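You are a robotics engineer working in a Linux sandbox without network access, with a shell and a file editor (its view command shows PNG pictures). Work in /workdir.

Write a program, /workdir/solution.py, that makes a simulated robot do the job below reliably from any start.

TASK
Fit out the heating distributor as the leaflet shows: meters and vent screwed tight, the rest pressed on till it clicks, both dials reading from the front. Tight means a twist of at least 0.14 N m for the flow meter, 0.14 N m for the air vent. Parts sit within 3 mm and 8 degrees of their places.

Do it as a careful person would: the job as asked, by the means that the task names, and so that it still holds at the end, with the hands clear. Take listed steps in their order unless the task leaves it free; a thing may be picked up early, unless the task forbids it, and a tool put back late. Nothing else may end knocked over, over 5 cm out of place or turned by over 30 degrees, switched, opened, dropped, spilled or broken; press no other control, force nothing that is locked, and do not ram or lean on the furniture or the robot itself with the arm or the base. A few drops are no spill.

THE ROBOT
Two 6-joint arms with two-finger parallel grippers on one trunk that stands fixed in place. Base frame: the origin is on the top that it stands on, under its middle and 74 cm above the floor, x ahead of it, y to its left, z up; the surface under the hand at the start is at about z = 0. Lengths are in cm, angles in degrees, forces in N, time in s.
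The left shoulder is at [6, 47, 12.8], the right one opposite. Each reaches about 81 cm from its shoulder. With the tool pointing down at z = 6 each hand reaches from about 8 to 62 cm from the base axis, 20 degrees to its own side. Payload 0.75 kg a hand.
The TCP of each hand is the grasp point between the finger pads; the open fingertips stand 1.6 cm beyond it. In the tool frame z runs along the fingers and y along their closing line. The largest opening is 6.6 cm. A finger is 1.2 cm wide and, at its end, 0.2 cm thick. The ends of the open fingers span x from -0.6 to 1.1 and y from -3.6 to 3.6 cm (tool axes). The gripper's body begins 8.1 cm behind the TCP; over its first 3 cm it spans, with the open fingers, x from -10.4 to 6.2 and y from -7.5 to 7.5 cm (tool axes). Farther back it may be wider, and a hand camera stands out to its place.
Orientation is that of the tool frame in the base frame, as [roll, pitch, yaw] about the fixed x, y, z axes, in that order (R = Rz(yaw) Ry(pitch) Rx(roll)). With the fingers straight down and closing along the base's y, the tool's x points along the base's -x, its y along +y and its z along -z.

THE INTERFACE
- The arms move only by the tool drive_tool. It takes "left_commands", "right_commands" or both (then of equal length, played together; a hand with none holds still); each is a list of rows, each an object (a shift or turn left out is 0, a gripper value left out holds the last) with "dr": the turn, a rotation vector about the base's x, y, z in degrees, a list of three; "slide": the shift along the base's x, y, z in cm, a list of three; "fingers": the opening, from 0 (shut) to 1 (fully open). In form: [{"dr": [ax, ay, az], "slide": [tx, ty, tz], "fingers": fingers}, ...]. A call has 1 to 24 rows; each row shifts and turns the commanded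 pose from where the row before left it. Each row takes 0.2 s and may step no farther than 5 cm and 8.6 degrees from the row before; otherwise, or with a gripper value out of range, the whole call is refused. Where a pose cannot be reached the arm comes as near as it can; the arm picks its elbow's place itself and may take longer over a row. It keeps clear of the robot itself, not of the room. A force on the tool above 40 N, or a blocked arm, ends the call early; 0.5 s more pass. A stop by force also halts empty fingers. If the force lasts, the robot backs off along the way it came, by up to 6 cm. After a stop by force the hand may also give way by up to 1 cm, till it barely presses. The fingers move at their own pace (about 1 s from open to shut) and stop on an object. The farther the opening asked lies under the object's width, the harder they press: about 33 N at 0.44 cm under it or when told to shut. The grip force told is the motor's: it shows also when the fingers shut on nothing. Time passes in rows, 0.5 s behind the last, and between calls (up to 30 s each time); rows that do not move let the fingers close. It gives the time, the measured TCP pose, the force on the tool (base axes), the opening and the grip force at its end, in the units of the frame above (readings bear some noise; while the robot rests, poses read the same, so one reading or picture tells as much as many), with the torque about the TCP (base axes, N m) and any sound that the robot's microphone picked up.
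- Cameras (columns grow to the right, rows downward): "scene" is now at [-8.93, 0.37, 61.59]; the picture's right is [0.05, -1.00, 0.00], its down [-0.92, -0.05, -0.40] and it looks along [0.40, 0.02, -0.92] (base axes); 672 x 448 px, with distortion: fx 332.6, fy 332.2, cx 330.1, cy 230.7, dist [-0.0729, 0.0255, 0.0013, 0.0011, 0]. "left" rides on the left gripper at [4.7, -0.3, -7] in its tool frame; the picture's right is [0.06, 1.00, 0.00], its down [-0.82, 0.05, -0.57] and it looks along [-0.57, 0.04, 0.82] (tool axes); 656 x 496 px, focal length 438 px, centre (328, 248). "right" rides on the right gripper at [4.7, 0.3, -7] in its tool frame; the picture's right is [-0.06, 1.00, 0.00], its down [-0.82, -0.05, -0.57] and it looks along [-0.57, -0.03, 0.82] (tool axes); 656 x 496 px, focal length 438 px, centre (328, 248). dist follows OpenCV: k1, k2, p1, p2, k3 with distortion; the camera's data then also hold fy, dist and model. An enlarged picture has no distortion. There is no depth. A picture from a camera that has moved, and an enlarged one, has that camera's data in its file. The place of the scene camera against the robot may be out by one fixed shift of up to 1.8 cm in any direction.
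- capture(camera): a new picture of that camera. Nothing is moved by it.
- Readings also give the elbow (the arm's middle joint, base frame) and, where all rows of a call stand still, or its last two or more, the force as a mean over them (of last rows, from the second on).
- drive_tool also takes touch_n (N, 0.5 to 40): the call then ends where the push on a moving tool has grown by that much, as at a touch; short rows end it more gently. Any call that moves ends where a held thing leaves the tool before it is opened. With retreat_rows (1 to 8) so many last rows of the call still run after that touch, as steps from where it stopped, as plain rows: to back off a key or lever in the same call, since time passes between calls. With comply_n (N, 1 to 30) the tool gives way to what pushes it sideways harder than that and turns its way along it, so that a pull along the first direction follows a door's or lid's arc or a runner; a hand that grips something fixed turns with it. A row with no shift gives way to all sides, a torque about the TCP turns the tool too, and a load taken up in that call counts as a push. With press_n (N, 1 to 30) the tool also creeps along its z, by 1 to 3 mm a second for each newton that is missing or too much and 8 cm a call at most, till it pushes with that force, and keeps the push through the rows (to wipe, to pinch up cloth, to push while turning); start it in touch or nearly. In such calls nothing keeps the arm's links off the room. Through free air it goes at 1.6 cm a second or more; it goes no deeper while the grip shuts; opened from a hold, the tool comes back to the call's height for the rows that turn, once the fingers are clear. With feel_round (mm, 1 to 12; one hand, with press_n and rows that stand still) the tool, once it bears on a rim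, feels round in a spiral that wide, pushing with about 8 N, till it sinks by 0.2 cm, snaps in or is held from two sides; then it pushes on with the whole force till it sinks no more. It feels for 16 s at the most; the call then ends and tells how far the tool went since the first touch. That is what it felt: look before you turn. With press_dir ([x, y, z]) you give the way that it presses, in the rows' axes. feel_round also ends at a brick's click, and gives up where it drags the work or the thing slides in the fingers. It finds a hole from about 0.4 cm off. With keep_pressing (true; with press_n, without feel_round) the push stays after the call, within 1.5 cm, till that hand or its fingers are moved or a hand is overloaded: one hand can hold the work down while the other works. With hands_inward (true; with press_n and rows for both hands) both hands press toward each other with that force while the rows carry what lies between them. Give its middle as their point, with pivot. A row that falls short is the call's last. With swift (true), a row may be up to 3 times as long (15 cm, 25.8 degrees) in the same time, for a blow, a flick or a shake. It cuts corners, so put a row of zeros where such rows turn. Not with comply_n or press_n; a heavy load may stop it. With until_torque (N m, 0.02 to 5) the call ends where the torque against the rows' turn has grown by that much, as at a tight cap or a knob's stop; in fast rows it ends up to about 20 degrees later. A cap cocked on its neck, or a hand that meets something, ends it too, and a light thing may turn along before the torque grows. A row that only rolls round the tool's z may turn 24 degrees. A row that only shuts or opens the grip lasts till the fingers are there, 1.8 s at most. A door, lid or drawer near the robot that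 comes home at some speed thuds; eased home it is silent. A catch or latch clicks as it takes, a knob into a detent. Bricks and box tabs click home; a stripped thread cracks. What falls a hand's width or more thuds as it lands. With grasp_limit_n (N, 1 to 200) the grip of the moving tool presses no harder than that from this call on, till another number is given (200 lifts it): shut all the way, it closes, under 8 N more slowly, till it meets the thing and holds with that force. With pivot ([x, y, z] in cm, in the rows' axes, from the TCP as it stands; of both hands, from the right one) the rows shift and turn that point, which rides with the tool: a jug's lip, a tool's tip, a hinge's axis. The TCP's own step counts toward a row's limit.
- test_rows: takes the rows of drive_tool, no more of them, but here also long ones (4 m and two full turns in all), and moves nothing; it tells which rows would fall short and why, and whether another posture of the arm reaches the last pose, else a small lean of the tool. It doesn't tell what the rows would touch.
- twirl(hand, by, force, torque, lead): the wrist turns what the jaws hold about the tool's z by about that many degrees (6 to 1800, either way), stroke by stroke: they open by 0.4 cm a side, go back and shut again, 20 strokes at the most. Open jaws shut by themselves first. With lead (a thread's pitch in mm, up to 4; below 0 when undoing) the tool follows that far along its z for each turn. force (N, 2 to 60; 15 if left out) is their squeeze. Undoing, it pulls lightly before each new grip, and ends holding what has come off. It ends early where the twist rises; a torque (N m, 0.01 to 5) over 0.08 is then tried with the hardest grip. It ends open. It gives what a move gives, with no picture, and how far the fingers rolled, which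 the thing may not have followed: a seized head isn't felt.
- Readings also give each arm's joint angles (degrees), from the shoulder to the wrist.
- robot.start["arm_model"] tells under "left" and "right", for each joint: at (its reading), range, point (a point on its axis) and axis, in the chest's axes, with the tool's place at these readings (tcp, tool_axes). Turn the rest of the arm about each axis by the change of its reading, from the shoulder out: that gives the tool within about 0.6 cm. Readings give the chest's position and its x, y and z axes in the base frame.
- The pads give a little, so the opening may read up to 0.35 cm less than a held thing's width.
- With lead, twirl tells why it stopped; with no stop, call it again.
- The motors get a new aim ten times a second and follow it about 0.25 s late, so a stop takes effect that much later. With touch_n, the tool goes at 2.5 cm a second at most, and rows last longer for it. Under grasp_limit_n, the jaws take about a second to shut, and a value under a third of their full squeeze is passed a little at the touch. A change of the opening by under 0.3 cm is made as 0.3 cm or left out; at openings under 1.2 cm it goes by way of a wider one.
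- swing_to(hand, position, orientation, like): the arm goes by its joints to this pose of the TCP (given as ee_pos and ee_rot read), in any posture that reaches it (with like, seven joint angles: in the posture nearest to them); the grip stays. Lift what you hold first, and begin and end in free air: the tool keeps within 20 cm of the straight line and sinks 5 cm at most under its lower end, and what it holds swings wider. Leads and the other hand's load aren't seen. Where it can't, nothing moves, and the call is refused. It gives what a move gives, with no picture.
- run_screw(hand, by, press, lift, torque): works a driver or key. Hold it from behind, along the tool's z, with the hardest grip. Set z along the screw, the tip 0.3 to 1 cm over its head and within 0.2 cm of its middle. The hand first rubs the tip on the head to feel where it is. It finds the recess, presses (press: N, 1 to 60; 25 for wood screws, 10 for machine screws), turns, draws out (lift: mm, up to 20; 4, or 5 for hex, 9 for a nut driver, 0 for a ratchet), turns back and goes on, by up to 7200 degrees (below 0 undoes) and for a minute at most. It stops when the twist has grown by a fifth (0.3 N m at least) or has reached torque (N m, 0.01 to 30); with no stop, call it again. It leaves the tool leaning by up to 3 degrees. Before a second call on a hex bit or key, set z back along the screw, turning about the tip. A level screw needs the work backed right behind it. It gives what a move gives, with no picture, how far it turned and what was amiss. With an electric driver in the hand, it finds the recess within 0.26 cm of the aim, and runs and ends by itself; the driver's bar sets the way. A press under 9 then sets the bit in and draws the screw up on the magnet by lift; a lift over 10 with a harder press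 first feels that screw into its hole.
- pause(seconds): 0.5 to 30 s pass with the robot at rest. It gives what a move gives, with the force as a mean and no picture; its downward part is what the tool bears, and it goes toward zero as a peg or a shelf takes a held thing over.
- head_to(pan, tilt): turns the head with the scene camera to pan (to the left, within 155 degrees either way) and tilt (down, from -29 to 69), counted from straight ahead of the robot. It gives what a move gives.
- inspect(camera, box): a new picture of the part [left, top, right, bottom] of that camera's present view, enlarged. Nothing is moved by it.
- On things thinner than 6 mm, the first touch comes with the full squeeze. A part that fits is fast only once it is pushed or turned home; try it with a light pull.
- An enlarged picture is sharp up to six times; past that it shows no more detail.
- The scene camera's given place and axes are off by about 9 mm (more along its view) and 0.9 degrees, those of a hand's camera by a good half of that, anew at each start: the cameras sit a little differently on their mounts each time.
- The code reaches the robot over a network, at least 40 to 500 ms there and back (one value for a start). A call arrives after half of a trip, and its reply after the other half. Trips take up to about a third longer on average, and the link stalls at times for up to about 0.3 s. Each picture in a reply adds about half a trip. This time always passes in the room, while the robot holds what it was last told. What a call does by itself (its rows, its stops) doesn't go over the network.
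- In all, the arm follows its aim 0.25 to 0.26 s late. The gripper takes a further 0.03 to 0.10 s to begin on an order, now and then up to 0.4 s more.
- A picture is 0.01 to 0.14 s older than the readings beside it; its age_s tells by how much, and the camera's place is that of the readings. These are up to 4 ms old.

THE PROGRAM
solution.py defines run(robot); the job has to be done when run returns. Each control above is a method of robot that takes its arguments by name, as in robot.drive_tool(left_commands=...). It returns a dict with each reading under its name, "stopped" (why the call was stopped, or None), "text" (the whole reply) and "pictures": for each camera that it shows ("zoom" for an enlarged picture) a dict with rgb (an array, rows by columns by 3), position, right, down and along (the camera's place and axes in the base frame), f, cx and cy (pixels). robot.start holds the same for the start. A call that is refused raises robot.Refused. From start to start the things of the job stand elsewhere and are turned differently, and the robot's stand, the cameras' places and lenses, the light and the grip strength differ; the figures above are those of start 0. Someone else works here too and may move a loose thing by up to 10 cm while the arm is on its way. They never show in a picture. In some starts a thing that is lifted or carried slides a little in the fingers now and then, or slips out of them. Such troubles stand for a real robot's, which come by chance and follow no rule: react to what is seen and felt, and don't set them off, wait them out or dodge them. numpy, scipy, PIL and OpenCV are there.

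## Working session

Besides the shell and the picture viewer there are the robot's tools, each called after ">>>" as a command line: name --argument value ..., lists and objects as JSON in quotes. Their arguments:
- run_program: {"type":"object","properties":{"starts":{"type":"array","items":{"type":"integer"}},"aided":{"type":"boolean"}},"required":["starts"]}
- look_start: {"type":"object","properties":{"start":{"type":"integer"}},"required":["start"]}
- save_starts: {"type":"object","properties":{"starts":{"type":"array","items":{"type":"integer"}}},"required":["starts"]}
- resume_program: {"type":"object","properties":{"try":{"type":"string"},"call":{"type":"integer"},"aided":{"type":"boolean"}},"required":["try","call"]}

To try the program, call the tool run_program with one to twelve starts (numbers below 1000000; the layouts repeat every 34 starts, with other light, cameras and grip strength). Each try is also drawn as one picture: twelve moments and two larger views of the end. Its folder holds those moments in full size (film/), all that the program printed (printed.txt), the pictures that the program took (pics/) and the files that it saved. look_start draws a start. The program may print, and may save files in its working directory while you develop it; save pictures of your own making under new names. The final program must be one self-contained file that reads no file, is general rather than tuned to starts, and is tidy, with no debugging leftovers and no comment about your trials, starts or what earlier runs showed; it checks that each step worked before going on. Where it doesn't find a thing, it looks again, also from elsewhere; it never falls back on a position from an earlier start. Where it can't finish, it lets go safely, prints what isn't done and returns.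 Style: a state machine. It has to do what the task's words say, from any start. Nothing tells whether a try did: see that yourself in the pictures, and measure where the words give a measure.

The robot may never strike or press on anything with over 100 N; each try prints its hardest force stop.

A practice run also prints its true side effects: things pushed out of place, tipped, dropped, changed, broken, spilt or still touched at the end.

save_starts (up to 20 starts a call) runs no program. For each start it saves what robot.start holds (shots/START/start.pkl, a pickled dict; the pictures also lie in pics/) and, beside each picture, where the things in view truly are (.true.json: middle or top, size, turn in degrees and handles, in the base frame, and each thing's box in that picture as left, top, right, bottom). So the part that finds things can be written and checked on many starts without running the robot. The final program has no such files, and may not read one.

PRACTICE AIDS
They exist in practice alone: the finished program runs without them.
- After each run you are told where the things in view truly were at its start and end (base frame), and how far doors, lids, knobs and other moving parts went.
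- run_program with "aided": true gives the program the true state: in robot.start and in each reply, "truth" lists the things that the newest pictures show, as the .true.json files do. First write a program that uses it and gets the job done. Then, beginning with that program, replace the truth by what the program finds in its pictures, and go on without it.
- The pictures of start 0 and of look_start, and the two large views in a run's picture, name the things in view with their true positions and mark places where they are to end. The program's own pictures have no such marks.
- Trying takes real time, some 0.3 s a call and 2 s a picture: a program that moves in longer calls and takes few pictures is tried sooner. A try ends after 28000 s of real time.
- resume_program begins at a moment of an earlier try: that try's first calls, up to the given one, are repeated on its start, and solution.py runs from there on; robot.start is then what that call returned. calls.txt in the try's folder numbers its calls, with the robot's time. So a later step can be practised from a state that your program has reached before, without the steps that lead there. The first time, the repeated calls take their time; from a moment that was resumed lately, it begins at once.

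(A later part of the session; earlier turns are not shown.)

View /tmp/m.png

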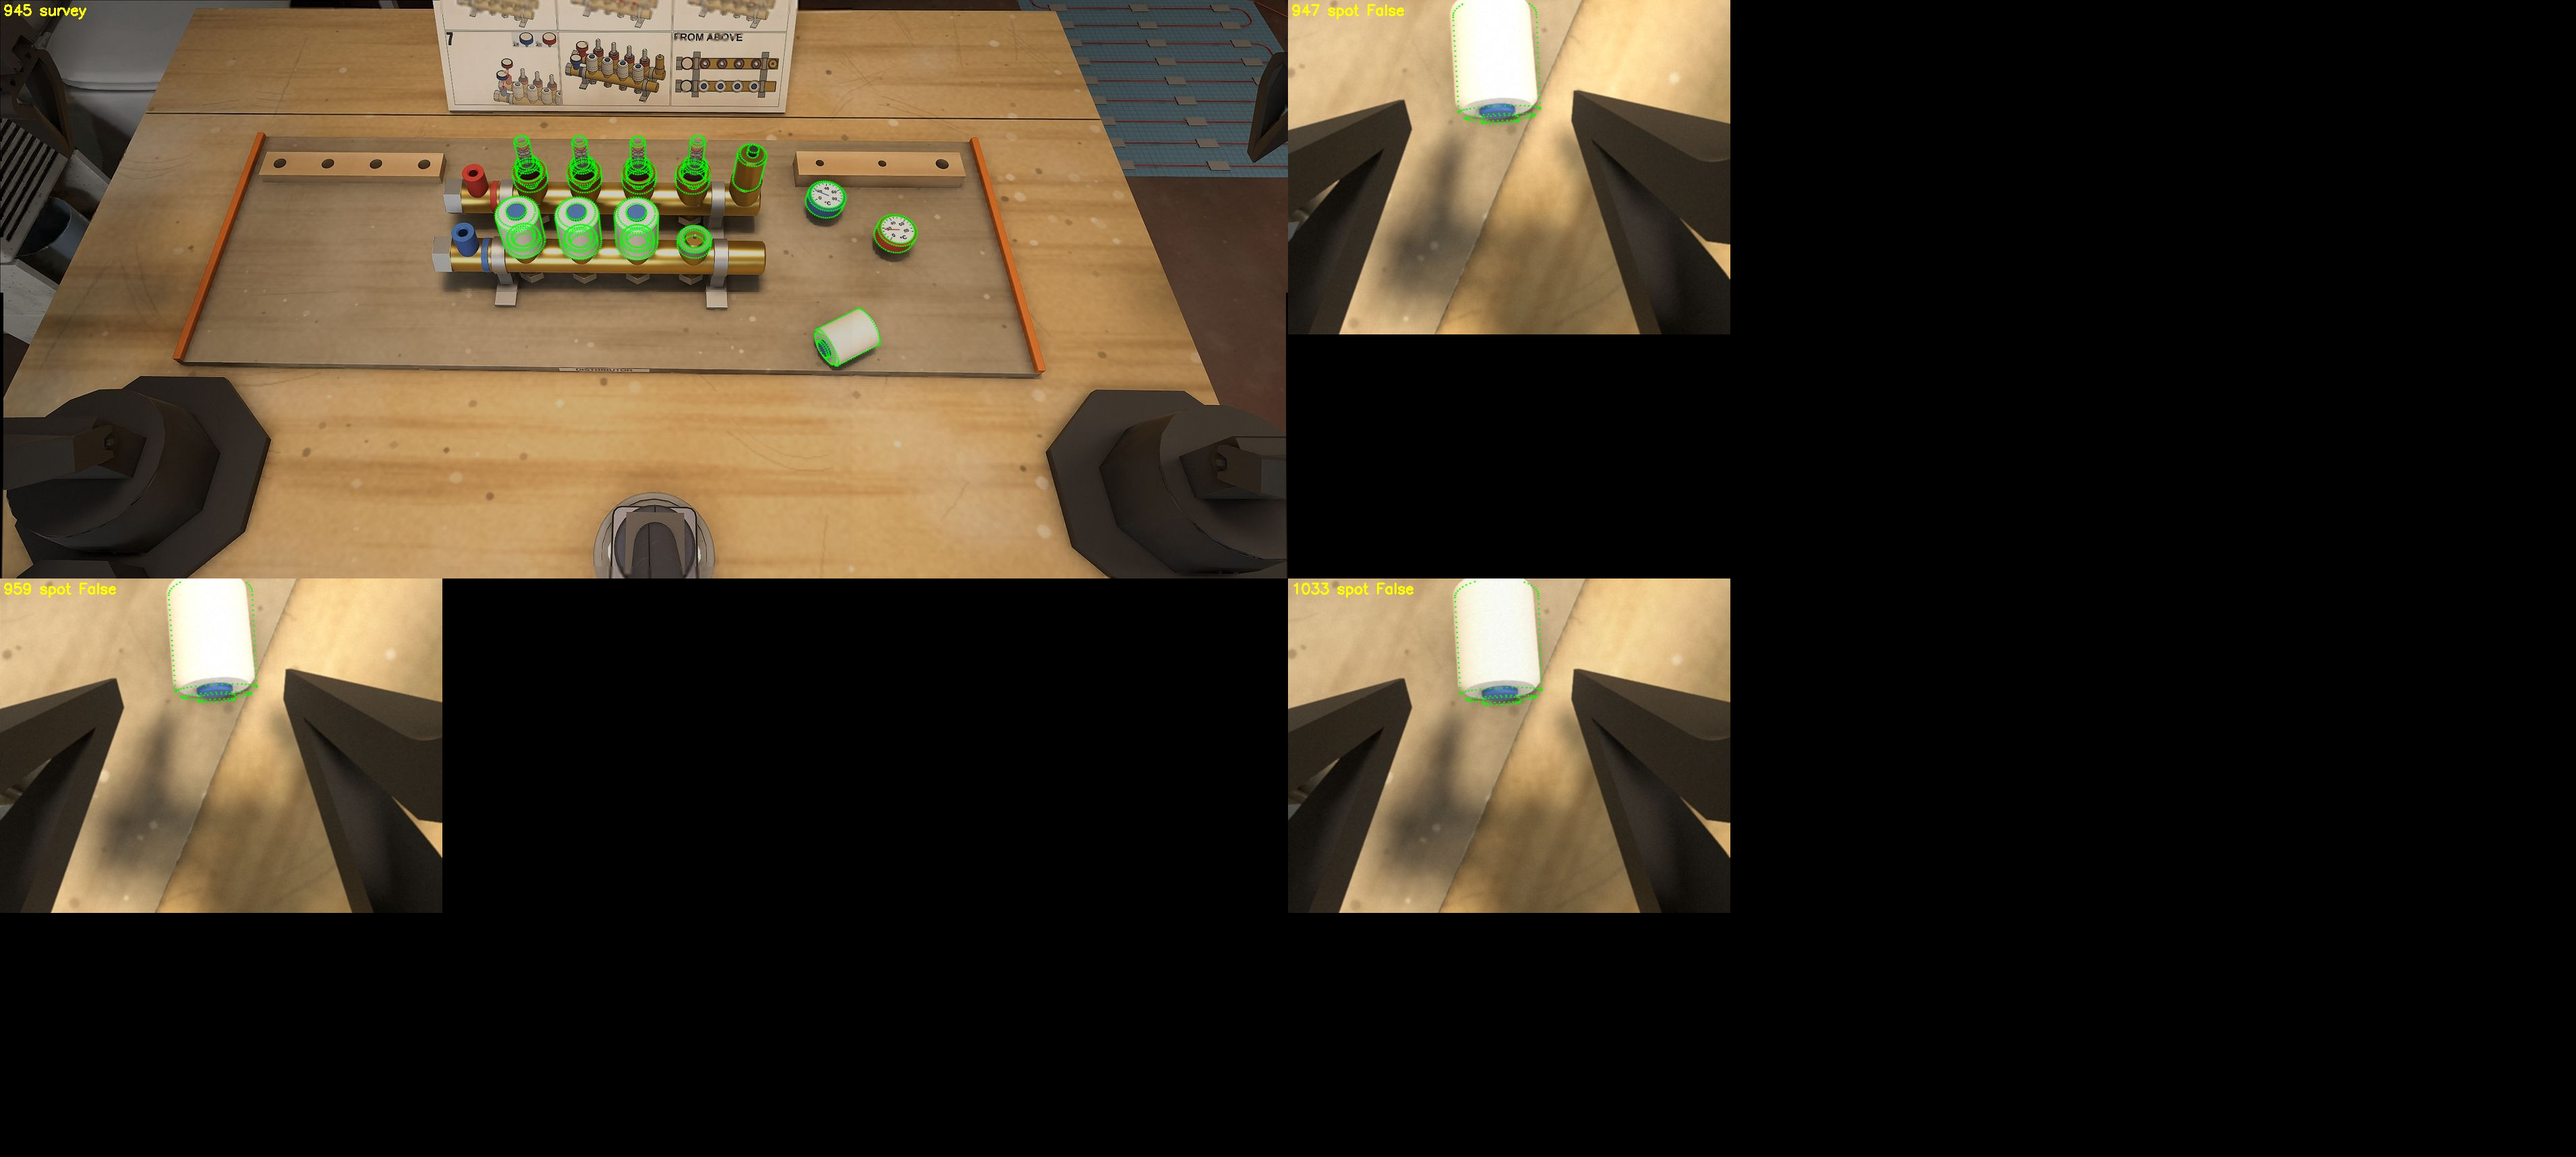

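```bash
cd /workdir && cat src/i_job.py
```

```text
# ------------------------------------------------------------------- the job

PARKED = {hand: pose((26, SHOULDER[hand][1], 26)) @ POINTING_DOWN for hand in HANDS}
FIRM_GRIP, LIGHT_GRIP = 200, 7      # N
SCREW_GRIP = 24                     # N; this grip slips at a twist that is tight but safe
TIGHT = 0.22                        # N m as read: the 0.14 asked for, and the wrist's own friction
LEAD, THREAD = 0.15 / 360, 1080     # cm for each degree, and degrees until a thread is home
PECKS = [(0, 0, 0)] * 3 + [0.09 * about(2, spin)[:3, 0] for spin in (0, 180, 90, 270)]
MOST_SETBACKS = 20                  # for one seat, since a part of its kind last went home
# Where each hand looks when a part is missing: a point on its own side, and the spin and the lean of the hand.
TOUR = (((46, 44), 0, 0), ((47, 26), 0, 0), ((43, 7), 0, 0), ((24, 8), 0, 0), ((10, 22), 0, 0), ((28, 30), 0, 0),
        ((30, 52), 0, 0), ((47, 44), 160, 0), ((49, 24), 160, -12), ((48, 9), 160, -22), ((30, 30), 160, 0))


class Job:
    """The state machine. Each state is a method that returns the next one."""

    def __init__(self, robot):
        self.robot = robot
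        self.calibration = Calibration(robot.start)
        self.world = World(self.calibration)
        self.arms = {hand: Arm(robot, hand, self.calibration) for hand in HANDS}
        self.arm = self.arms["left"]        # the one at work; the other is parked
        self.task = None                    # the kind and the seat that are being worked on
        self.plan = self.part = self.stance = None
        self.grasp = None                   # the tool's pose in the frame of the part that it holds
        self.stroke = None                  # the grasp and the run of spins that a part is turned with
        self.setbacks = Counter()
        self.searched = set()               # the kinds that the whole table has been searched for

    def run(self):
        state = self.get_bearings
        while state:
            try:
                self.heed_pops()
                state = state()
            except (Mishap, self.robot.Refused, ValueError, IndexError) as mishap:
                state = self.after(state, mishap)

    def after(self, state, mishap):
        print(f"{state.__name__}: {mishap}")
        self.setbacks[self.task] += 1
        if self.setbacks[self.task] > MOST_SETBACKS + 4:
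            return self.report if state == self.finish else self.finish
        if self.stance and self.stance.tool is not None:
            self.world.shunned.append(self.stance.tool)
        if self.task is None:
            return self.get_bearings
        return self.come_away if isinstance(mishap, Missed) else self.recover

    def heed_pops(self):
        """What has popped off under the hand is no longer home."""
        clipped = [part for part in self.world.parts if part.home and part.kind not in THREADED]
        if self.arm.clicks < 0 and clipped:
            min(clipped, key=lambda part: length((self.world.pose_of(part) - self.arm.tool)[:2, 3])).home = False
        self.arm.clicks = max(self.arm.clicks, 0)

    # ---- means

    def travel(self, goal, opening=None):
        """Takes the hand and what it holds over everything else to a pose."""
        points = [BODY_POINTS, finger_points(max(self.arm.opening, opening or 0))[::2]]
        if self.grasp is not None:
            points.append(place(inverse(self.grasp), self.part.kind.solid.skin(1.0)))
        terrain = self.world.terrain([self.part] if self.grasp is not None else [])
        self.arm.follow(way(self.arm.hand, self.arm.joints, goal, np.vstack(points), terrain), opening)

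    def park(self):
        if self.arm.miss(PARKED[self.arm.hand]) > 4:
            self.travel(PARKED[self.arm.hand])

    def use(self, hand):
        if hand != self.arm.hand:
            self.park()
            self.arm = self.arms[hand]

    def look(self):
        view = self.arm.look()
        self.follow_part()
        self.world.prepare(view)
        return view

    def scene(self, pan=0):
        """A sharp view of the whole table from the head."""
        self.robot.head_to(pan=pan, tilt=62)
        whole = self.robot.capture(camera="scene")["pictures"]["scene"]
        tiles = [self.robot.inspect(camera="scene", box=[left, top, left + 224, top + 149])["pictures"]["zoom"]
                 for top in (80, 229) for left in (0, 224, 448)]
        return self.calibration.view(mosaic(whole, tiles), "scene", camera_pose(whole))

    def survey(self):
        """Takes stock of the whole table from the head."""
        self.park()
        view = self.scene()
        if not self.world.prepare(view):
            self.calibration.loosen(DISTRIBUTOR, 2)
            self.world.prepare(view)
        self.world.survey(view)

    def is_holding(self):
        return self.grasp is not None and self.arm.opening > 0.35

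    def check_hold(self, view, slack):
        """Sees how the part lies in the fingers, and tells whether that shows. It may have slid by `slack` cm."""
        arm, part = self.arm, self.part
        if not self.is_holding():
            raise Mishap(f"the {part.kind.name} isn't between the fingers")
        frame = self.world.spot_held(view, part, arm.tool, self.grasp, slack)
        if frame is not None:
            self.grasp = squared_up(inverse(frame) @ arm.tool)
            self.follow_part()
        return frame is not None

    def follow_part(self):
        if self.grasp is not None and self.part.seat is None:
            self.part.pose = self.arm.tool @ inverse(self.grasp)

    def close_on(self, goal, frame, force):
        """Takes hold of the part, whose pose is `frame`, with the tool at the goal."""
        arm, kind = self.arm, self.part.kind
        if arm.miss(goal) > 1:
            arm.glide(backed_off(goal, 0.9))
            arm.glide(goal, pace=0.4)
        arm.settle(goal, 0.6, 1)
        if arm.miss(goal) > 0.6:
            raise Mishap("something is in the fingers' way")
        arm.settle(goal, 0.13)
        tool = arm.tool
        arm.fingers(0, grasp_limit_n=force)
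        if not 2 * (kind.neck or kind.radius) - 0.45 < arm.opening < 2 * kind.radius + 0.15:
            raise Missed(f"the fingers didn't close on the {kind.name}")
        self.grasp = squared_up(inverse(frame) @ tool)
        if self.part.seat is None:
            self.grasp[1, 3] = 0

    def draw_off(self, goal, frame):
        """Lifts the part from its seat, with a grip too light to pull what is under it along if that will do."""
        arm, part = self.arm, self.part
        self.close_on(goal, frame, LIGHT_GRIP * (1 + part.tugs))
        part.seat, part.tugs = None, part.tugs + 1
        arm.glide(shifted(arm.tool, (part.kind.mouth + 0.4) * Z), pace=0.15, free=False)
        self.check_hold(self.look(), 0.5)
        if self.world.seat_at(part.kind, part.pose)[1] < part.kind.mouth:
            raise Mishap(f"the {part.kind.name} sticks on its seat")
        part.balked, part.tugs, self.grasp[1, 3] = False, 0, 0
        arm.fingers(0, grasp_limit_n=FIRM_GRIP)

    def let_go(self, seat=None):
        """Opens the hand, backs off and looks."""
        arm, part = self.arm, self.part
        frame, part.seat = arm.tool @ inverse(self.grasp), seat
        part.pose = tidied(part.kind, frame) if seat is None else inverse(self.world.distributor) @ frame
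        if seat is not None:
            part.pose[2, 3] -= min(rise_of(part), 0)
        self.grasp = None
        arm.fingers(self.stance.opening)
        arm.glide(backed_off(arm.tool, 1.5), backed_off(arm.tool, STAND_OFF))
        return self.look()

    def back_off(self):
        """Opens the empty hand and draws it back from the part."""
        if self.part in self.world.parts:
            self.arm.fingers(max(self.arm.opening, 2 * self.part.kind.radius + 0.8))
            self.arm.glide(backed_off(self.arm.tool, 5), pace=0.5)

    def over_seat(self, rise):
        """The tool's pose with the held part square over its seat, spun as the stance has it."""
        seat = self.plan.seat
        spin = bearing(seat[:3, :3].T @ self.stance.tool[:3, 1]) - 90
        return seat @ pose(Z * rise) @ about(2, spin) @ self.grasp

    def offset(self):
        """Where the held part is, as seen from its seat."""
        return (inverse(self.plan.seat) @ self.arm.tool @ inverse(self.grasp))[:3, 3]

    def bear_down(self, goal, forces, enough):
        """Pushes on the part over its seat, harder and harder, until that is enough."""
        for force in forces:
            if not enough():
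                with suppress(Overload):
                    self.arm.push(goal, -force * Z, place(self.plan.seat, self.part.kind.grip.height * Z))

    def check_seated(self, view):
        """Looks at a part that was let go on its seat, and tells whether it may still be about."""
        seen = self.world.spot(view, self.part, SEATED, afresh=True)
        self.setbacks[self.task] += self.part.seat is None
        return seen or not self.world.is_gone(view, self.part)

    def come_to(self, tool):
        """Hovers over the seated part and looks at it. Gives the view if the part is in its seat."""
        self.travel(backed_off(tool, STAND_OFF - 2), self.stance.opening)
        view = self.look()
        return view if self.check_seated(view) and self.part.seat is not None else None

    def sweep(self, frame, grasp, start, end, lead=0.0, **options):
        """Spins the hand about a part's axis."""
        spins = line(start, end, 7.4)[1:]
        self.arm.follow([joints_toward(self.arm.hand, frame @ pose(Z * lead * (spin - start)) @ about(2, spin) @ grasp)
                         for spin in spins], **options)

    def misturn(self, view):
        """By how much the seated dial has to be turned to read from the front, or None."""
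        frame = faced(view, self.part.kind, self.world.pose_of(self.part))
        return None if frame is None else wrap(bearing(self.plan.seat[:3, 0]) - bearing(frame[:3, 0]))

    def open_tasks(self):
        """The seats that are to be filled next: those of the first kind in the leaflet that has any left."""
        world = self.world
        tasks = [(kind, index) for kind in KINDS for index in range(len(kind.seats))
                 if world.is_ready(kind, index) and not world.is_home(kind, index)
                 and self.setbacks[kind, index] <= MOST_SETBACKS]
        return [task for task in tasks if task[0] is tasks[0][0]]

    def next_task(self, tasks, stray):
        """For a stray part the seat that it was tried in least; else one begun, or the farthest from the supply."""
        world = self.world
        if stray:
            return min((task for task in tasks if task[0] is stray.kind), default=(stray.kind, stray.seat),
                       key=lambda task: (stray.refused.count(task[1]), world.seated(*task) not in (None, stray)))
        begun = [task for task in tasks if world.seated(*task)] or [task for task in tasks if task == self.task]
        if begun:
            return begun[0]
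        supply = SHOULDER["left" if sum(part.pose[1, 3] for part in world.loose(tasks[0][0])) > 0 else "right"]
        return max(tasks, key=lambda task: length(world.seat(*task)[:3, 3] - supply))

    # ---- states

    def get_bearings(self):
        """Finds the furniture and the parts, and learns the errors of cameras and joints."""
        world = self.world
        for hand, arm in self.arms.items():
            self.calibration.see_fingers(self.robot.start["pictures"][hand], hand)
            arm.follow([joints_for(hand, PARKED[hand])])
        for pan in (0, 12, -12):
            scene = self.scene(pan)
            if world.find_sites(scene):
                break
        else:
            print("The distributor can't be found.")
            return self.report
        world.survey(scene)
        for hand, side in zip(HANDS, (1, -1)):
            self.use(hand)
            middle = world.distributor[:3, 3] + 8 * Z
            for shift, distance, spin, lean in (((0, 5), 25, 0, 10), ((0, 7), 20, 45, 0), ((-2, 3), 20, -40, 20)):
                self.travel(looking_at(hand, middle + (shift[0], side * shift[1], 0), distance, spin, lean))
                world.learn_sites(self.arm.look())
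            self.travel(looking_at(hand, (30, side * 32, 1), 32))
            world.learn_sites(self.arm.look())
        scene.camera = self.calibration.camera(*scene.source)
        world.learn_sites(scene)
        world.find_leaflet(scene)
        world.parts.clear()
        world.survey(scene)
        return self.choose

    def choose(self):
        """Takes up the next seat in the leaflet's order, and the part that is easiest to bring there."""
        world = self.world
        for arm in self.arms.values():
            arm.clicks = 0
        if self.task and world.is_home(*self.task):
            for index in range(len(self.task[0].seats)):
                self.setbacks[self.task[0], index] = 0
        tasks, stray = self.open_tasks(), next(filter(world.is_astray, world.parts), None)
        if not tasks and not stray:
            return self.finish
        self.task = kind, index = self.next_task(tasks, stray)
        seated = world.seated(kind, index)
        parts = [stray or seated] if stray or seated else world.loose(kind)
        if not parts or not (stray or seated) and world.missing(kind) > 0 and kind not in self.searched:
            return self.search
        fetch = bool(stray or not seated)
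        self.plan = Plan(world, kind, index, fetch, aside=fetch and seated not in (None, stray))
        stances = {part: self.plan.best_pick(part, self.arms) for part in parts}
        self.part = min(parts, key=lambda part: min(stances[part].cost, 99) - part.trust - world.urgency(part)
                        + world.mismatch(part, index))
        self.stance = stances[self.part]
        if np.isinf(self.stance.cost):
            return self.make_room
        if fetch:
            return self.approach
        return self.turn if kind in TURNED else self.press_on_top

    def search(self):
        """Looks for the missing parts from the head, and then with the hands from all over the table."""
        world, kind = self.world, self.task[0]
        self.survey()
        sides = list(zip(HANDS, (1, -1)))[::1 if kind in (METER, *HOOPS) else -1]
        for (hand, side), ((x, y), spin, lean) in itertools.product(sides, TOUR):
            if world.missing(kind) <= 0:
                return self.choose
            self.use(hand)
            self.travel(looking_at(hand, (x, side * y, 1), 30, side * spin, lean), FULL_OPENING)
            world.fill_in(self.look())
        self.searched.add(kind)
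        if not world.loose(kind):
            world.blanks.clear()
            self.setbacks[self.task] += 5
        return self.choose

    def make_room(self):
        """Looks closely at a part that the hands can't get at, and takes up a loose one that lies in the way."""
        world, part = self.world, self.part
        self.setbacks[self.task] += 2
        middle = world.middle_of(part)
        self.use(min(HANDS, key=lambda hand: length(middle - SHOULDER[hand])))
        self.travel(looking_at(self.arm.hand, middle, 24, 50 * np.sin(self.setbacks[self.task])), FULL_OPENING)
        view = self.look()
        if not world.spot(view, part, ROUGHLY, afresh=True):
            return self.lost
        world.check_neighbours(view, part)
        if np.isinf(self.plan.best_pick(part, self.arms).cost):
            for other in world.neighbours(part, 9):
                plan = Plan(world, other.kind, 0, fetch=True, aside=True)
                stance = plan.best_pick(other, self.arms)
                if np.isfinite(stance.cost):
                    self.plan, self.part, self.stance = plan, other, stance
                    return self.approach
        return self.choose

    def approach(self):
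        """Hovers over the part and looks at it from near by."""
        for inertia in (0.4, 1.5, 4, 8):
            self.use(self.stance.hand)
            self.travel(backed_off(self.stance.tool, STAND_OFF), self.stance.opening)
            view = self.look()
            if not self.world.spot(view, self.part, ROUGHLY, afresh=True):
                return self.lost
            self.world.check_neighbours(view, self.part)
            self.stance = self.plan.best_pick(self.part, self.arms, inertia)
            if np.isinf(self.stance.cost):
                break
            if self.stance.hand == self.arm.hand and self.arm.miss(backed_off(self.stance.tool, STAND_OFF)) < 2:
                return self.pick
        raise Mishap(f"no way to take hold of this {self.part.kind.name}")

    def lost(self):
        """Gives up a part that isn't where it was thought to be, and looks for it near by and from the head."""
        world, kind = self.world, self.part.kind
        world.forget(self.part)
        self.part = None
        self.setbacks[self.task] += 0.7
        world.fill_in(self.look())
        if world.missing(kind) > 0:
            self.survey()
        return self.choose

    def pick(self):
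        arm, world, part = self.arm, self.world, self.part
        before = world.grasp_frame(part)
        arm.glide(backed_off(self.stance.tool, STAND_OFF - 1), backed_off(self.stance.tool, 3),
                  opening=self.stance.opening)
        if not world.spot(self.look(), part, NEARLY):
            raise Mishap(f"the {part.kind.name} isn't where it was")
        frame, grip = world.grasp_frame(part), part.kind.grip.height * Z
        change = pose(place(frame, grip), turn_between(before[:3, 2], frame[:3, 2])) @ pose(-place(before, grip))
        if part.seat is None:
            self.close_on(change @ self.stance.tool, frame, FIRM_GRIP)
        else:
            self.draw_off(change @ self.stance.tool, frame)
        arm.glide(shifted(arm.tool, max(3, part.kind.entry - 1) * Z), pace=0.5)
        self.check_hold(self.look(), 0.2)
        return self.carry

    def carry(self):
        """Brings the held part over its seat, or over a place on the table to take it anew from."""
        kind, seen = self.part.kind, True
        allowed = self.task in self.open_tasks() and not self.plan.aside
        for attempt in range(4):
            stance, is_seat = self.plan.best_drop(self.part, self.arm, self.grasp, allowed)
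            if np.isinf(stance.cost):
                break
            self.stance, over = stance, shifted(stance.tool, Z * (kind.entry + 1.5 if is_seat else 2.5))
            if attempt and self.arm.miss(over) < 1.5:
                if is_seat and not seen and self.setbacks[self.task] < 3:
                    break
                return self.perch if is_seat else self.set_down
            self.travel(over)
            seen = self.check_hold(self.look(), 0.35)
        return self.put_away

    def put_away(self):
        """Brings a part that can't go on as it is held over some bare place."""
        self.setbacks[self.task] += 1
        self.stance = self.plan.any_drop(self.part, self.arm, self.grasp)
        self.travel(shifted(self.stance.tool, 2.5 * Z))
        return self.set_down

    def set_down(self):
        goal = self.stance.tool
        self.arm.glide(shifted(goal, 0.6 * Z))
        self.arm.settle(shifted(goal, 0.5 * Z), 0.2, 2)
        self.arm.glide(shifted(goal, -0.2 * Z), pace=0.2, free=False)
        self.setbacks[self.task] += 0.6
        return self.choose if self.world.spot(self.let_go(), self.part, ROUGHLY, afresh=True) else self.lost

    def perch(self):
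        """Lowers the held part into its seat, lifting it and aiming again if it lands on the rim."""
        arm, kind = self.arm, self.part.kind
        if self.offset()[2] > kind.entry:
            arm.settle(self.over_seat(kind.entry + 0.6), 0.25, upright=0.4)
        for aside in PECKS:
            arm.glide(shifted(self.over_seat(kind.mouth + 0.45), aside))
            self.check_hold(self.look(), 0.15)
            if arm.clicks < 0:
                raise Mishap(f"something has popped off under the {kind.name}")
            arm.settle(shifted(self.over_seat(kind.mouth + 0.3), aside), 0.08, upright=0.35)
            with suppress(Overload):
                arm.glide(shifted(self.over_seat(kind.mouth - 0.65), aside), pace=0.2, free=False)
                if self.offset()[2] < kind.mouth - (0.05 if kind.tread else 0.2):
                    arm.glide(self.over_seat(kind.perch - 0.55), pace=0.2, free=False)
                    self.bear_down(self.over_seat(kind.perch - 0.3), (2, 4, 7, 11) if kind.tread else (2, 4),
                                   lambda: self.offset()[2] < kind.perch)
            if self.offset()[2] < kind.perch:
                self.check_hold(self.look(), 0.15)
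                if self.offset()[2] < kind.perch + 0.15 or arm.clicked:
                    break
        else:
            raise Mishap(f"the {kind.name} doesn't go into its seat")
        if arm.clicked and kind.tread or self.plan.finishing[arm.hand][nearest_lean(self.grasp)] < self.plan.regrasp:
            return self.press
        return self.choose if self.check_seated(self.let_go(self.plan.index)) else self.lost

    def press(self):
        """Pushes the held part straight down until it clicks, as hard as the grip allows."""
        arm = self.arm
        self.bear_down(self.over_seat(0.05), (6, 11, 16, 19), lambda: arm.clicked or self.offset()[2] < -0.25)
        if self.offset()[2] > self.part.kind.mouth:
            raise Mishap(f"the {self.part.kind.name} has come out of its seat")
        return self.pressed(self.let_go(self.plan.index))

    def press_on_top(self):
        """Pushes a part that rests in its seat home with the fingertips."""
        part, kind = self.part, self.part.kind
        self.use(self.stance.hand)
        arm = self.arm
        if not self.come_to(shifted(on_top(kind, self.plan.seat, self.stance.tool), rise_of(part) * Z)):
            return self.lost if part.seat is not None else self.choose
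        goal = on_top(kind, self.plan.seat, self.stance.tool)
        rise = max(rise_of(part), 0) + kind.radius * np.sin(np.radians(angle(part.pose[:3, 2], Z)))
        over = shifted(goal, max(rise + 0.5, kind.mouth + 0.4 - kind.tread[1]) * Z)
        for _ in range(3):
            arm.glide(shifted(over, 0.5 * Z), opening=2 * kind.tread[0])
            arm.settle(over, 0.12, upright=0.4)
            arm.glide(shifted(goal, -0.2 * Z), pace=0.2, free=False)
            if arm.tool[2, 3] - goal[2, 3] < rise + 0.55:
                break
        self.bear_down(goal, range(12, 33 if part.seat in part.refused else 25, 4), lambda: arm.clicked)
        part.home = arm.clicked
        if not part.home:
            part.balked, part.refused = kind is ACTUATOR or part.seat in part.refused, (*part.refused, part.seat)
            self.world.shunned.append(self.stance.tool)
        arm.glide(shifted(arm.tool, Z), backed_off(goal, STAND_OFF), pace=0.5)
        arm.fingers(self.stance.opening)
        part.pose = pose(kind.seats[part.seat])
        return self.pressed(self.look())

    def pressed(self, view):
        """A part is home if it has clicked and isn't seen to stand proud."""
        part, seen = self.part, self.check_seated(view)
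        part.home = self.arm.clicked and part.seat is not None and rise_of(part) < 0.45
        if not part.home:
            self.setbacks[self.task] += 1.5
        return self.choose if seen or part.home else self.lost

    def turn(self):
        """Prepares to turn a part that rests in its seat."""
        hand, grasp, spins, opening = self.plan.best_stroke(self.part)
        self.use(hand)
        self.stroke = grasp, spins
        self.stance = Stance(0, hand, self.world.grasp_frame(self.part) @ about(2, spins[0]) @ grasp, opening)
        return self.screw if self.part.kind in THREADED else self.face

    def screw(self):
        """Screws the part in stroke by stroke, until the fingers slip on it at a tight twist."""
        arm, part, (grasp, spins) = self.arm, self.part, self.stroke
        if not self.come_to(self.stance.tool):
            return self.lost if part.seat is not None else self.choose
        rise, tight = np.clip(rise_of(part), 0, part.kind.perch), 0
        while tight < 2:
            if part.turned > 2.5 * THREAD:
                part.turned = 0
                raise Mishap(f"the {part.kind.name} doesn't get tight")
            frame, spin = self.plan.seat @ pose(Z * rise), spins[0]
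            self.close_on(frame @ about(2, spin) @ grasp, frame, SCREW_GRIP + 6 * (part.turned > 1.4 * THREAD))
            held = about(2, -spin) @ inverse(frame) @ arm.tool
            while spin > spins[-1] and tight < 2:
                step = min(20 if tight else 30 if part.turned > THREAD - 130 else 80, spin - spins[-1])
                self.sweep(self.plan.seat @ pose(Z * (rise - 0.1)), held, spin, spin - step, LEAD, free=False)
                spin, rise, part.turned = spin - step, max(rise - LEAD * step, 0), part.turned + step
                tight = tight + 1 if arm.torque[2] > TIGHT else 0
                if length(self.offset()[:2]) > 0.28:
                    break
            if tight < 2:
                self.grasp = None
                arm.fingers(self.stance.opening)
                self.sweep(self.plan.seat @ pose(Z * rise), grasp, spin, spins[0])
                self.look()
        self.check_seated(self.let_go(part.seat))
        part.home = part.seat is not None and rise_of(part) < (0.45 if part.turned > 0.7 * THREAD else 0.3)
        if not part.home:
            raise Mishap(f"the {part.kind.name} is tight but not home")
        return self.choose

    def face(self):
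        """Turns a dial in its socket until it reads from the front, and keeps hold of it."""
        arm, part, (grasp, spins) = self.arm, self.part, self.stroke
        middle, half = spins.mean(), np.ptp(spins) / 2
        spin = middle
        for _ in range(6):
            view = self.come_to(self.world.grasp_frame(part) @ about(2, spin) @ grasp)
            if not view:
                return self.lost if part.seat is not None else self.choose
            wrong = self.misturn(view)
            if wrong is None:
                spin = middle + half * (0.6 if spin <= middle else -0.6)
                continue
            step = np.clip(wrong, -2 * half, 2 * half)
            start = np.clip(middle - step / 2, middle - half, middle + half)
            frame = self.world.grasp_frame(part)
            self.sweep(frame, backed_off(grasp, STAND_OFF - 2), spin, start)
            self.close_on(frame @ about(2, start) @ grasp, frame, FIRM_GRIP)
            held, spin = about(2, -start) @ inverse(frame) @ arm.tool, start + step
            self.sweep(frame, held, start, spin, free=False)
            part.pose = inverse(self.world.distributor) @ arm.tool @ inverse(self.grasp)
            wrong = self.misturn(self.look())
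            if wrong is not None and abs(wrong) < 12:
                self.stance = self.stance._replace(tool=frame @ about(2, wrong) @ inverse(frame) @ arm.tool)
                return self.press
            self.let_go(part.seat)
        part.balked = True
        raise Mishap(f"the {part.kind.name} can't be turned to the front")

    def recover(self):
        """Gets the hand clear after a mishap, and takes stock."""
        arm, part = self.arm, self.part
        if not self.is_holding():
            dropped, self.grasp = self.grasp is not None and part.seat is None, None
            self.back_off()
            if dropped:
                return self.lost
            if self.setbacks[self.task] > 4:
                self.survey()
            return self.choose
        self.check_hold(self.look(), 0.5)
        frame = arm.tool @ inverse(self.grasp)
        seat, rise = self.world.seat_at(part.kind, frame)
        if rise < (part.kind.mouth if part.balked else part.kind.perch + 0.15):
            view = self.let_go(seat)
            return self.pressed(view) if part.kind.tread else self.choose
        part.pose, part.seat, part.balked = frame, None, False
        arm.glide(shifted(arm.tool, Z * max(1, part.kind.entry + 1 - rise)), pace=0.5)
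        self.check_hold(self.look(), 0.5)
        return self.carry if self.setbacks[self.task] % 4 < 3 else self.put_away

    def come_away(self):
        """Backs off from a part that the fingers have missed, and looks whether it is there."""
        self.back_off()
        return self.choose if self.world.spot(self.look(), self.part, ROUGHLY, afresh=True) else self.lost

    def finish(self):
        """Sets down what is still held and takes both hands clear."""
        if self.is_holding():
            if self.part.seat is None:
                self.put_away()
                self.arm.glide(self.stance.tool, pace=0.2, free=False)
            self.let_go(self.part.seat)
        self.park()
        return self.report

    def report(self):
        undone = [f"{kind.name} {index + 1}" for kind in KINDS for index in range(len(kind.seats))
                  if not self.world.is_home(kind, index)]
        print("Not done: " + ", ".join(undone) if undone else "The distributor is fitted out.")


def run(robot):
    Job(robot).run()
```

```bash
cd /workdir && cat src/c_vision.py | sed -n 1,330p
```

```text
# ------------------------------------------------------------------ pictures

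Fit = namedtuple("Fit", "pose support count information")


def redrawn(picture, focal, centre, size):
    """A picture as a lens without distortion would have taken it."""
    lens = np.array([[picture["f"], 0, picture["cx"] - 0.5],
                     [0, picture.get("fy", picture["f"]), picture["cy"] - 0.5], [0, 0, 1]])
    ideal = np.array([[focal, 0, centre[0]], [0, focal, centre[1]], [0, 0, 1]])
    maps = cv2.initUndistortRectifyMap(lens, np.array(picture.get("dist", [0] * 5), float), None, ideal,
                                       tuple(size), cv2.CV_32FC1)
    return cv2.remap(picture["rgb"], *maps, cv2.INTER_CUBIC)


def mosaic(whole, tiles, zoom=2.7):
    """One sharp picture from a plain one and enlargements of it, matched in exposure."""
    focal = whole["f"] * zoom
    corners = np.array([(np.array(corner) - (tile["cx"], tile["cy"])) * focal / tile["f"]
                        for tile in tiles for corner in ((0, 0), tile["rgb"].shape[1::-1])])
    centre, size = -corners.min(0), np.ptp(corners, axis=0).astype(int)
    rough = redrawn(whole, focal, centre, size)
    sharp = rough.astype(np.float32)
    for tile in tiles:
        part = redrawn(tile, focal, centre, size)
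        inside = cv2.erode(part.any(2).astype(np.uint8), np.ones((5, 5))) > 0
        a, b = rough[inside][::7].astype(float), part[inside][::7].astype(float)
        fair = (np.minimum(a, b).min(1) > 20) & (np.maximum(a, b).max(1) < 250)
        sharp[inside] = part[inside] * np.median(a[fair] / b[fair], 0)
    return {"rgb": sharp, "f": focal, "cx": centre[0] + 0.5, "cy": centre[1] + 0.5}


def grain_of(tone):
    """The direction across the edges at each pixel, as a vector of up to unit length at twice the angle."""
    gx, gy = cv2.Sobel(tone, -1, 1, 0) / 8, cv2.Sobel(tone, -1, 0, 1) / 8
    grain = np.dstack([np.sum(gx * gx - gy * gy, 2), np.sum(2 * gx * gy, 2)])
    return grain / (length(grain)[..., None] + 0.06 ** 2)


class View:
    """A picture and the true pose of its camera."""

    def __init__(self, picture, camera, source=None):
        self.rgb, self.camera = picture["rgb"], camera
        self.source = source    # the camera's name and what the robot told of its place
        self.riders = []        # bodies that block the view, in the camera's frame
        self.focal = picture["f"]
        self.centre = np.array([picture["cx"], picture["cy"]], float) - 0.5
        if np.any(picture.get("dist", 0)):
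            self.rgb = redrawn(picture, self.focal, self.centre, self.rgb.shape[1::-1])
        self.size = np.array(self.rgb.shape[1::-1])
        self.colours = cv2.GaussianBlur(self.rgb.astype(np.float32), (0, 0), 0.7)
        self.tone = np.log(self.colours + 25)
        self.gain = np.ones(3, np.float32)

    @property
    def eye(self):
        return self.camera[:3, 3]

    @property
    def blockers(self):
        return [Body(solid, self.camera @ frame) for solid, frame in self.riders]

    def pixels(self, points):
        local = place(inverse(self.camera), points)
        return local[..., :2] / np.maximum(local[..., 2:], 1e-3) * self.focal + self.centre

    def rays(self, pixels):
        flat = (np.asarray(pixels, float) - self.centre) / self.focal
        return unit(np.concatenate([flat, np.ones_like(flat[..., :1])], -1)) @ self.camera[:3, :3].T

    def at_height(self, pixels, height):
        rays = self.rays(pixels)
        return self.eye + rays * ((height - self.eye[2]) / np.minimum(rays[..., 2], -1e-3))[..., None]

    def scale(self, point):
        """Pixels per cm at a point."""
        return self.focal / max((point - self.eye) @ self.camera[:3, 2], 1.0)

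    def shows(self, points, others=(), border=4):
        pixels, span = self.pixels(points), length(points - self.eye)
        seen = np.all((pixels > border) & (pixels < self.size - 1 - border), 1)
        rays = unit(points[seen] - self.eye)
        seen[seen] = first_hit([*self.blockers, *others], self.eye, rays) > span[seen] - 0.25
        return seen

    def sample(self, points):
        """The colours at an array of points, in rows and columns."""
        return cv2.remap(self.colours, self.pixels(points).astype(np.float32), None, cv2.INTER_LINEAR) / self.gain

    def bare(self, points, others):
        """Whether the lines of sight through these points are in the picture and meet none of the bodies."""
        flat = points.reshape(-1, 3)
        pixels = self.pixels(flat)
        seen = np.all((pixels > 2) & (pixels < self.size - 3), 1)
        seen[seen] = np.isinf(first_hit([*self.blockers, *others], self.eye, unit(flat[seen] - self.eye)))
        return seen.reshape(points.shape[:-1])

    def across(self, point, reach, spacing):
        """A square grid of points round this one, facing the camera, and the grid's axes."""
        axes = turn_between(self.camera[:3, 2], unit(point - self.eye)) @ self.camera[:3, :3]
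        steps = np.arange(-round(reach / spacing), round(reach / spacing) + 1) * spacing
        return point + grid(steps, steps) @ axes[:, :2].T, axes

    def open_edges(self, solid, frame, others):
        """The edge samples of a solid that nothing hides, in the solid's own frame."""
        eye = place(inverse(frame), self.eye)
        points, tangents = solid.edges(eye)
        seen = self.shows(place(frame, points), others)
        points, tangents = points[seen], tangents[seen]
        seen = solid.depth(eye, unit(points - eye)) > length(points - eye) - 0.25
        return points[seen], tangents[seen]

    def outline(self, frame, points, tangents):
        """Pixels and normals of edge samples, and how a twist moves them along the normals."""
        world = place(frame, points)
        pixels = self.pixels(world)
        run = unit(self.pixels(place(frame, points + 1e-3 * tangents)) - pixels)
        normals = np.c_[-run[:, 1], run[:, 0]]
        depth = (world - self.eye) @ self.camera[:3, 2]
        slope = np.c_[normals * self.focal, -np.sum(normals * (pixels - self.centre), 1)]
        slope = slope @ self.camera[:3, :3].T / depth[:, None]
        return pixels, normals, np.c_[slope, np.radians(np.cross(world - frame[:3, 3], slope))]

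    def steps_across(self, pixels, normals, reach):
        """Offsets and weights of the colour steps along each normal."""
        offsets = np.arange(-reach - 2, reach + 3)
        side, strip = np.c_[normals[:, 1], -normals[:, 0]], 0
        for k in (-1.5, 0, 1.5):
            grid = (pixels + k * side)[:, None] + offsets[None, :, None] * normals[:, None]
            strip = strip + cv2.remap(self.tone, grid.astype(np.float32), None, cv2.INTER_LINEAR,
                                      borderMode=cv2.BORDER_REPLICATE)
        step = length(strip[:, 2:] - strip[:, :-2]) / 6
        a, b, c = step[:, :-2], step[:, 1:-1], step[:, 2:]
        peak = (b >= a) & (b > c)
        fine = np.where(peak, 0.5 * (a - c) / np.minimum(a - 2 * b + c, -1e-9), 0)
        return offsets[2:-2] + fine, np.where(peak, b ** 2 / (b ** 2 + 0.05 ** 2), 0)

    def refine(self, solid, expected, prior, others=(), start=None, widths=(3, 2, 1.4, 1, 1)):
        """Draws the solid's edges onto the picture's, held to the expected pose by the prior."""
        frame = expected if start is None else start
        for stage, width in enumerate(widths):
            if stage in (0, len(widths) - 2):
                points, tangents = self.open_edges(solid, frame, others)
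                if len(points) < 15:
                    return Fit(frame, 0.0, 0, np.zeros((6, 6)))
            pixels, normals, motion = self.outline(frame, points, tangents)
            offsets, weights = self.steps_across(pixels, normals, int(2.5 * width + 2))
            astray, twist = twist_to(expected, frame), np.zeros(6)
            for _ in range(5):
                pull = weights * np.exp(-0.5 * ((offsets - (motion @ twist)[:, None]) / width) ** 2)
                total = pull.sum(1)
                weighted = motion.T * (total / (total + 0.3) / (6 * width ** 2))
                information = weighted @ motion
                aims = np.sum(pull * offsets, 1) / (total + 1e-9)
                twist = np.linalg.solve(information + prior, weighted @ aims - prior @ astray)
            frame = nudged(frame, twist)
        return Fit(frame, np.minimum(total, 1).mean(), len(points), information)

    def guesses(self, solid, frame, others, reach, spins=(0,), zooms=(1,)):
        """Poses near this one whose edges best match the picture's edge directions."""
        points, tangents = self.open_edges(solid, frame, others)
        if len(points) < 15:
            return []
        grain = cv2.GaussianBlur(grain_of(cv2.pyrDown(self.tone)), (0, 0), 1.0)
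        reach, rim = int(reach / 2) + 1, 30
        grain = np.pad(grain.astype(np.float32), [(reach + rim,) * 2] * 2 + [(0, 0)])
        middle = place(frame, points).mean(0)
        ray, found = middle - self.eye, []
        for spin, zoom in itertools.product(spins, zooms):
            trial = pose(self.eye + ray * zoom, turn(unit(ray) * spin)) @ shifted(frame, -middle)
            pixels, normals, _ = self.outline(trial, points, tangents)
            cells = np.clip(np.round(pixels / 2).astype(int) + rim, 0, self.size // 2 + 2 * rim - 1)
            low, high = cells.min(0), cells.max(0) + 1
            stamp = np.zeros((*(high - low)[::-1], 2), np.float32)
            np.add.at(stamp, tuple((cells - low).T[::-1]),
                      np.c_[normals[:, 0] ** 2 - normals[:, 1] ** 2, 2 * normals[:, 0] * normals[:, 1]])
            window = grain[low[1]:high[1] + 2 * reach, low[0]:high[0] + 2 * reach]
            _, best, _, where = cv2.minMaxLoc(cv2.matchTemplate(window, stamp, cv2.TM_CCORR))
            aim = self.rays(self.pixels(middle) + 2.0 * (np.array(where) - reach))
            found.append((best, pose(self.eye, turn_between(unit(ray), aim)) @ shifted(trial, -self.eye)))
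        return [guess for _, guess in sorted(found, key=lambda pair: -pair[0])[:3]]

    def locate(self, solid, expected, prior, others=(), start=None):
        """Fits a solid, searching as widely as the prior leaves open."""
        points, tangents = self.open_edges(solid, expected, others)
        if len(points) < 15:
            return Fit(expected, 0.0, 0, np.zeros((6, 6)))
        motion, spread = self.outline(expected, points, tangents)[2], np.linalg.inv(prior)
        reach = 2 * np.sqrt(np.percentile(np.sum(motion @ spread * motion, 1), 80))
        starts, wide = [expected if start is None else start], reach > 40 and start is None
        if reach > 6 and start is None:
            starts += self.guesses(solid, expected, others, min(reach, 120),
                                   (-6, -4, -2, 0, 2, 4, 6) if wide else (0,), (0.96, 1, 1.04) if wide else (1,))
        if wide:
            starts += [self.refine(solid, expected, prior, others, start, (12, 8, 5)).pose for start in starts]
        fits = [self.refine(solid, expected, prior, others, start) for start in starts]
        return max(fits, key=lambda fit: fit.support * min(1, fit.count / len(points)))
```

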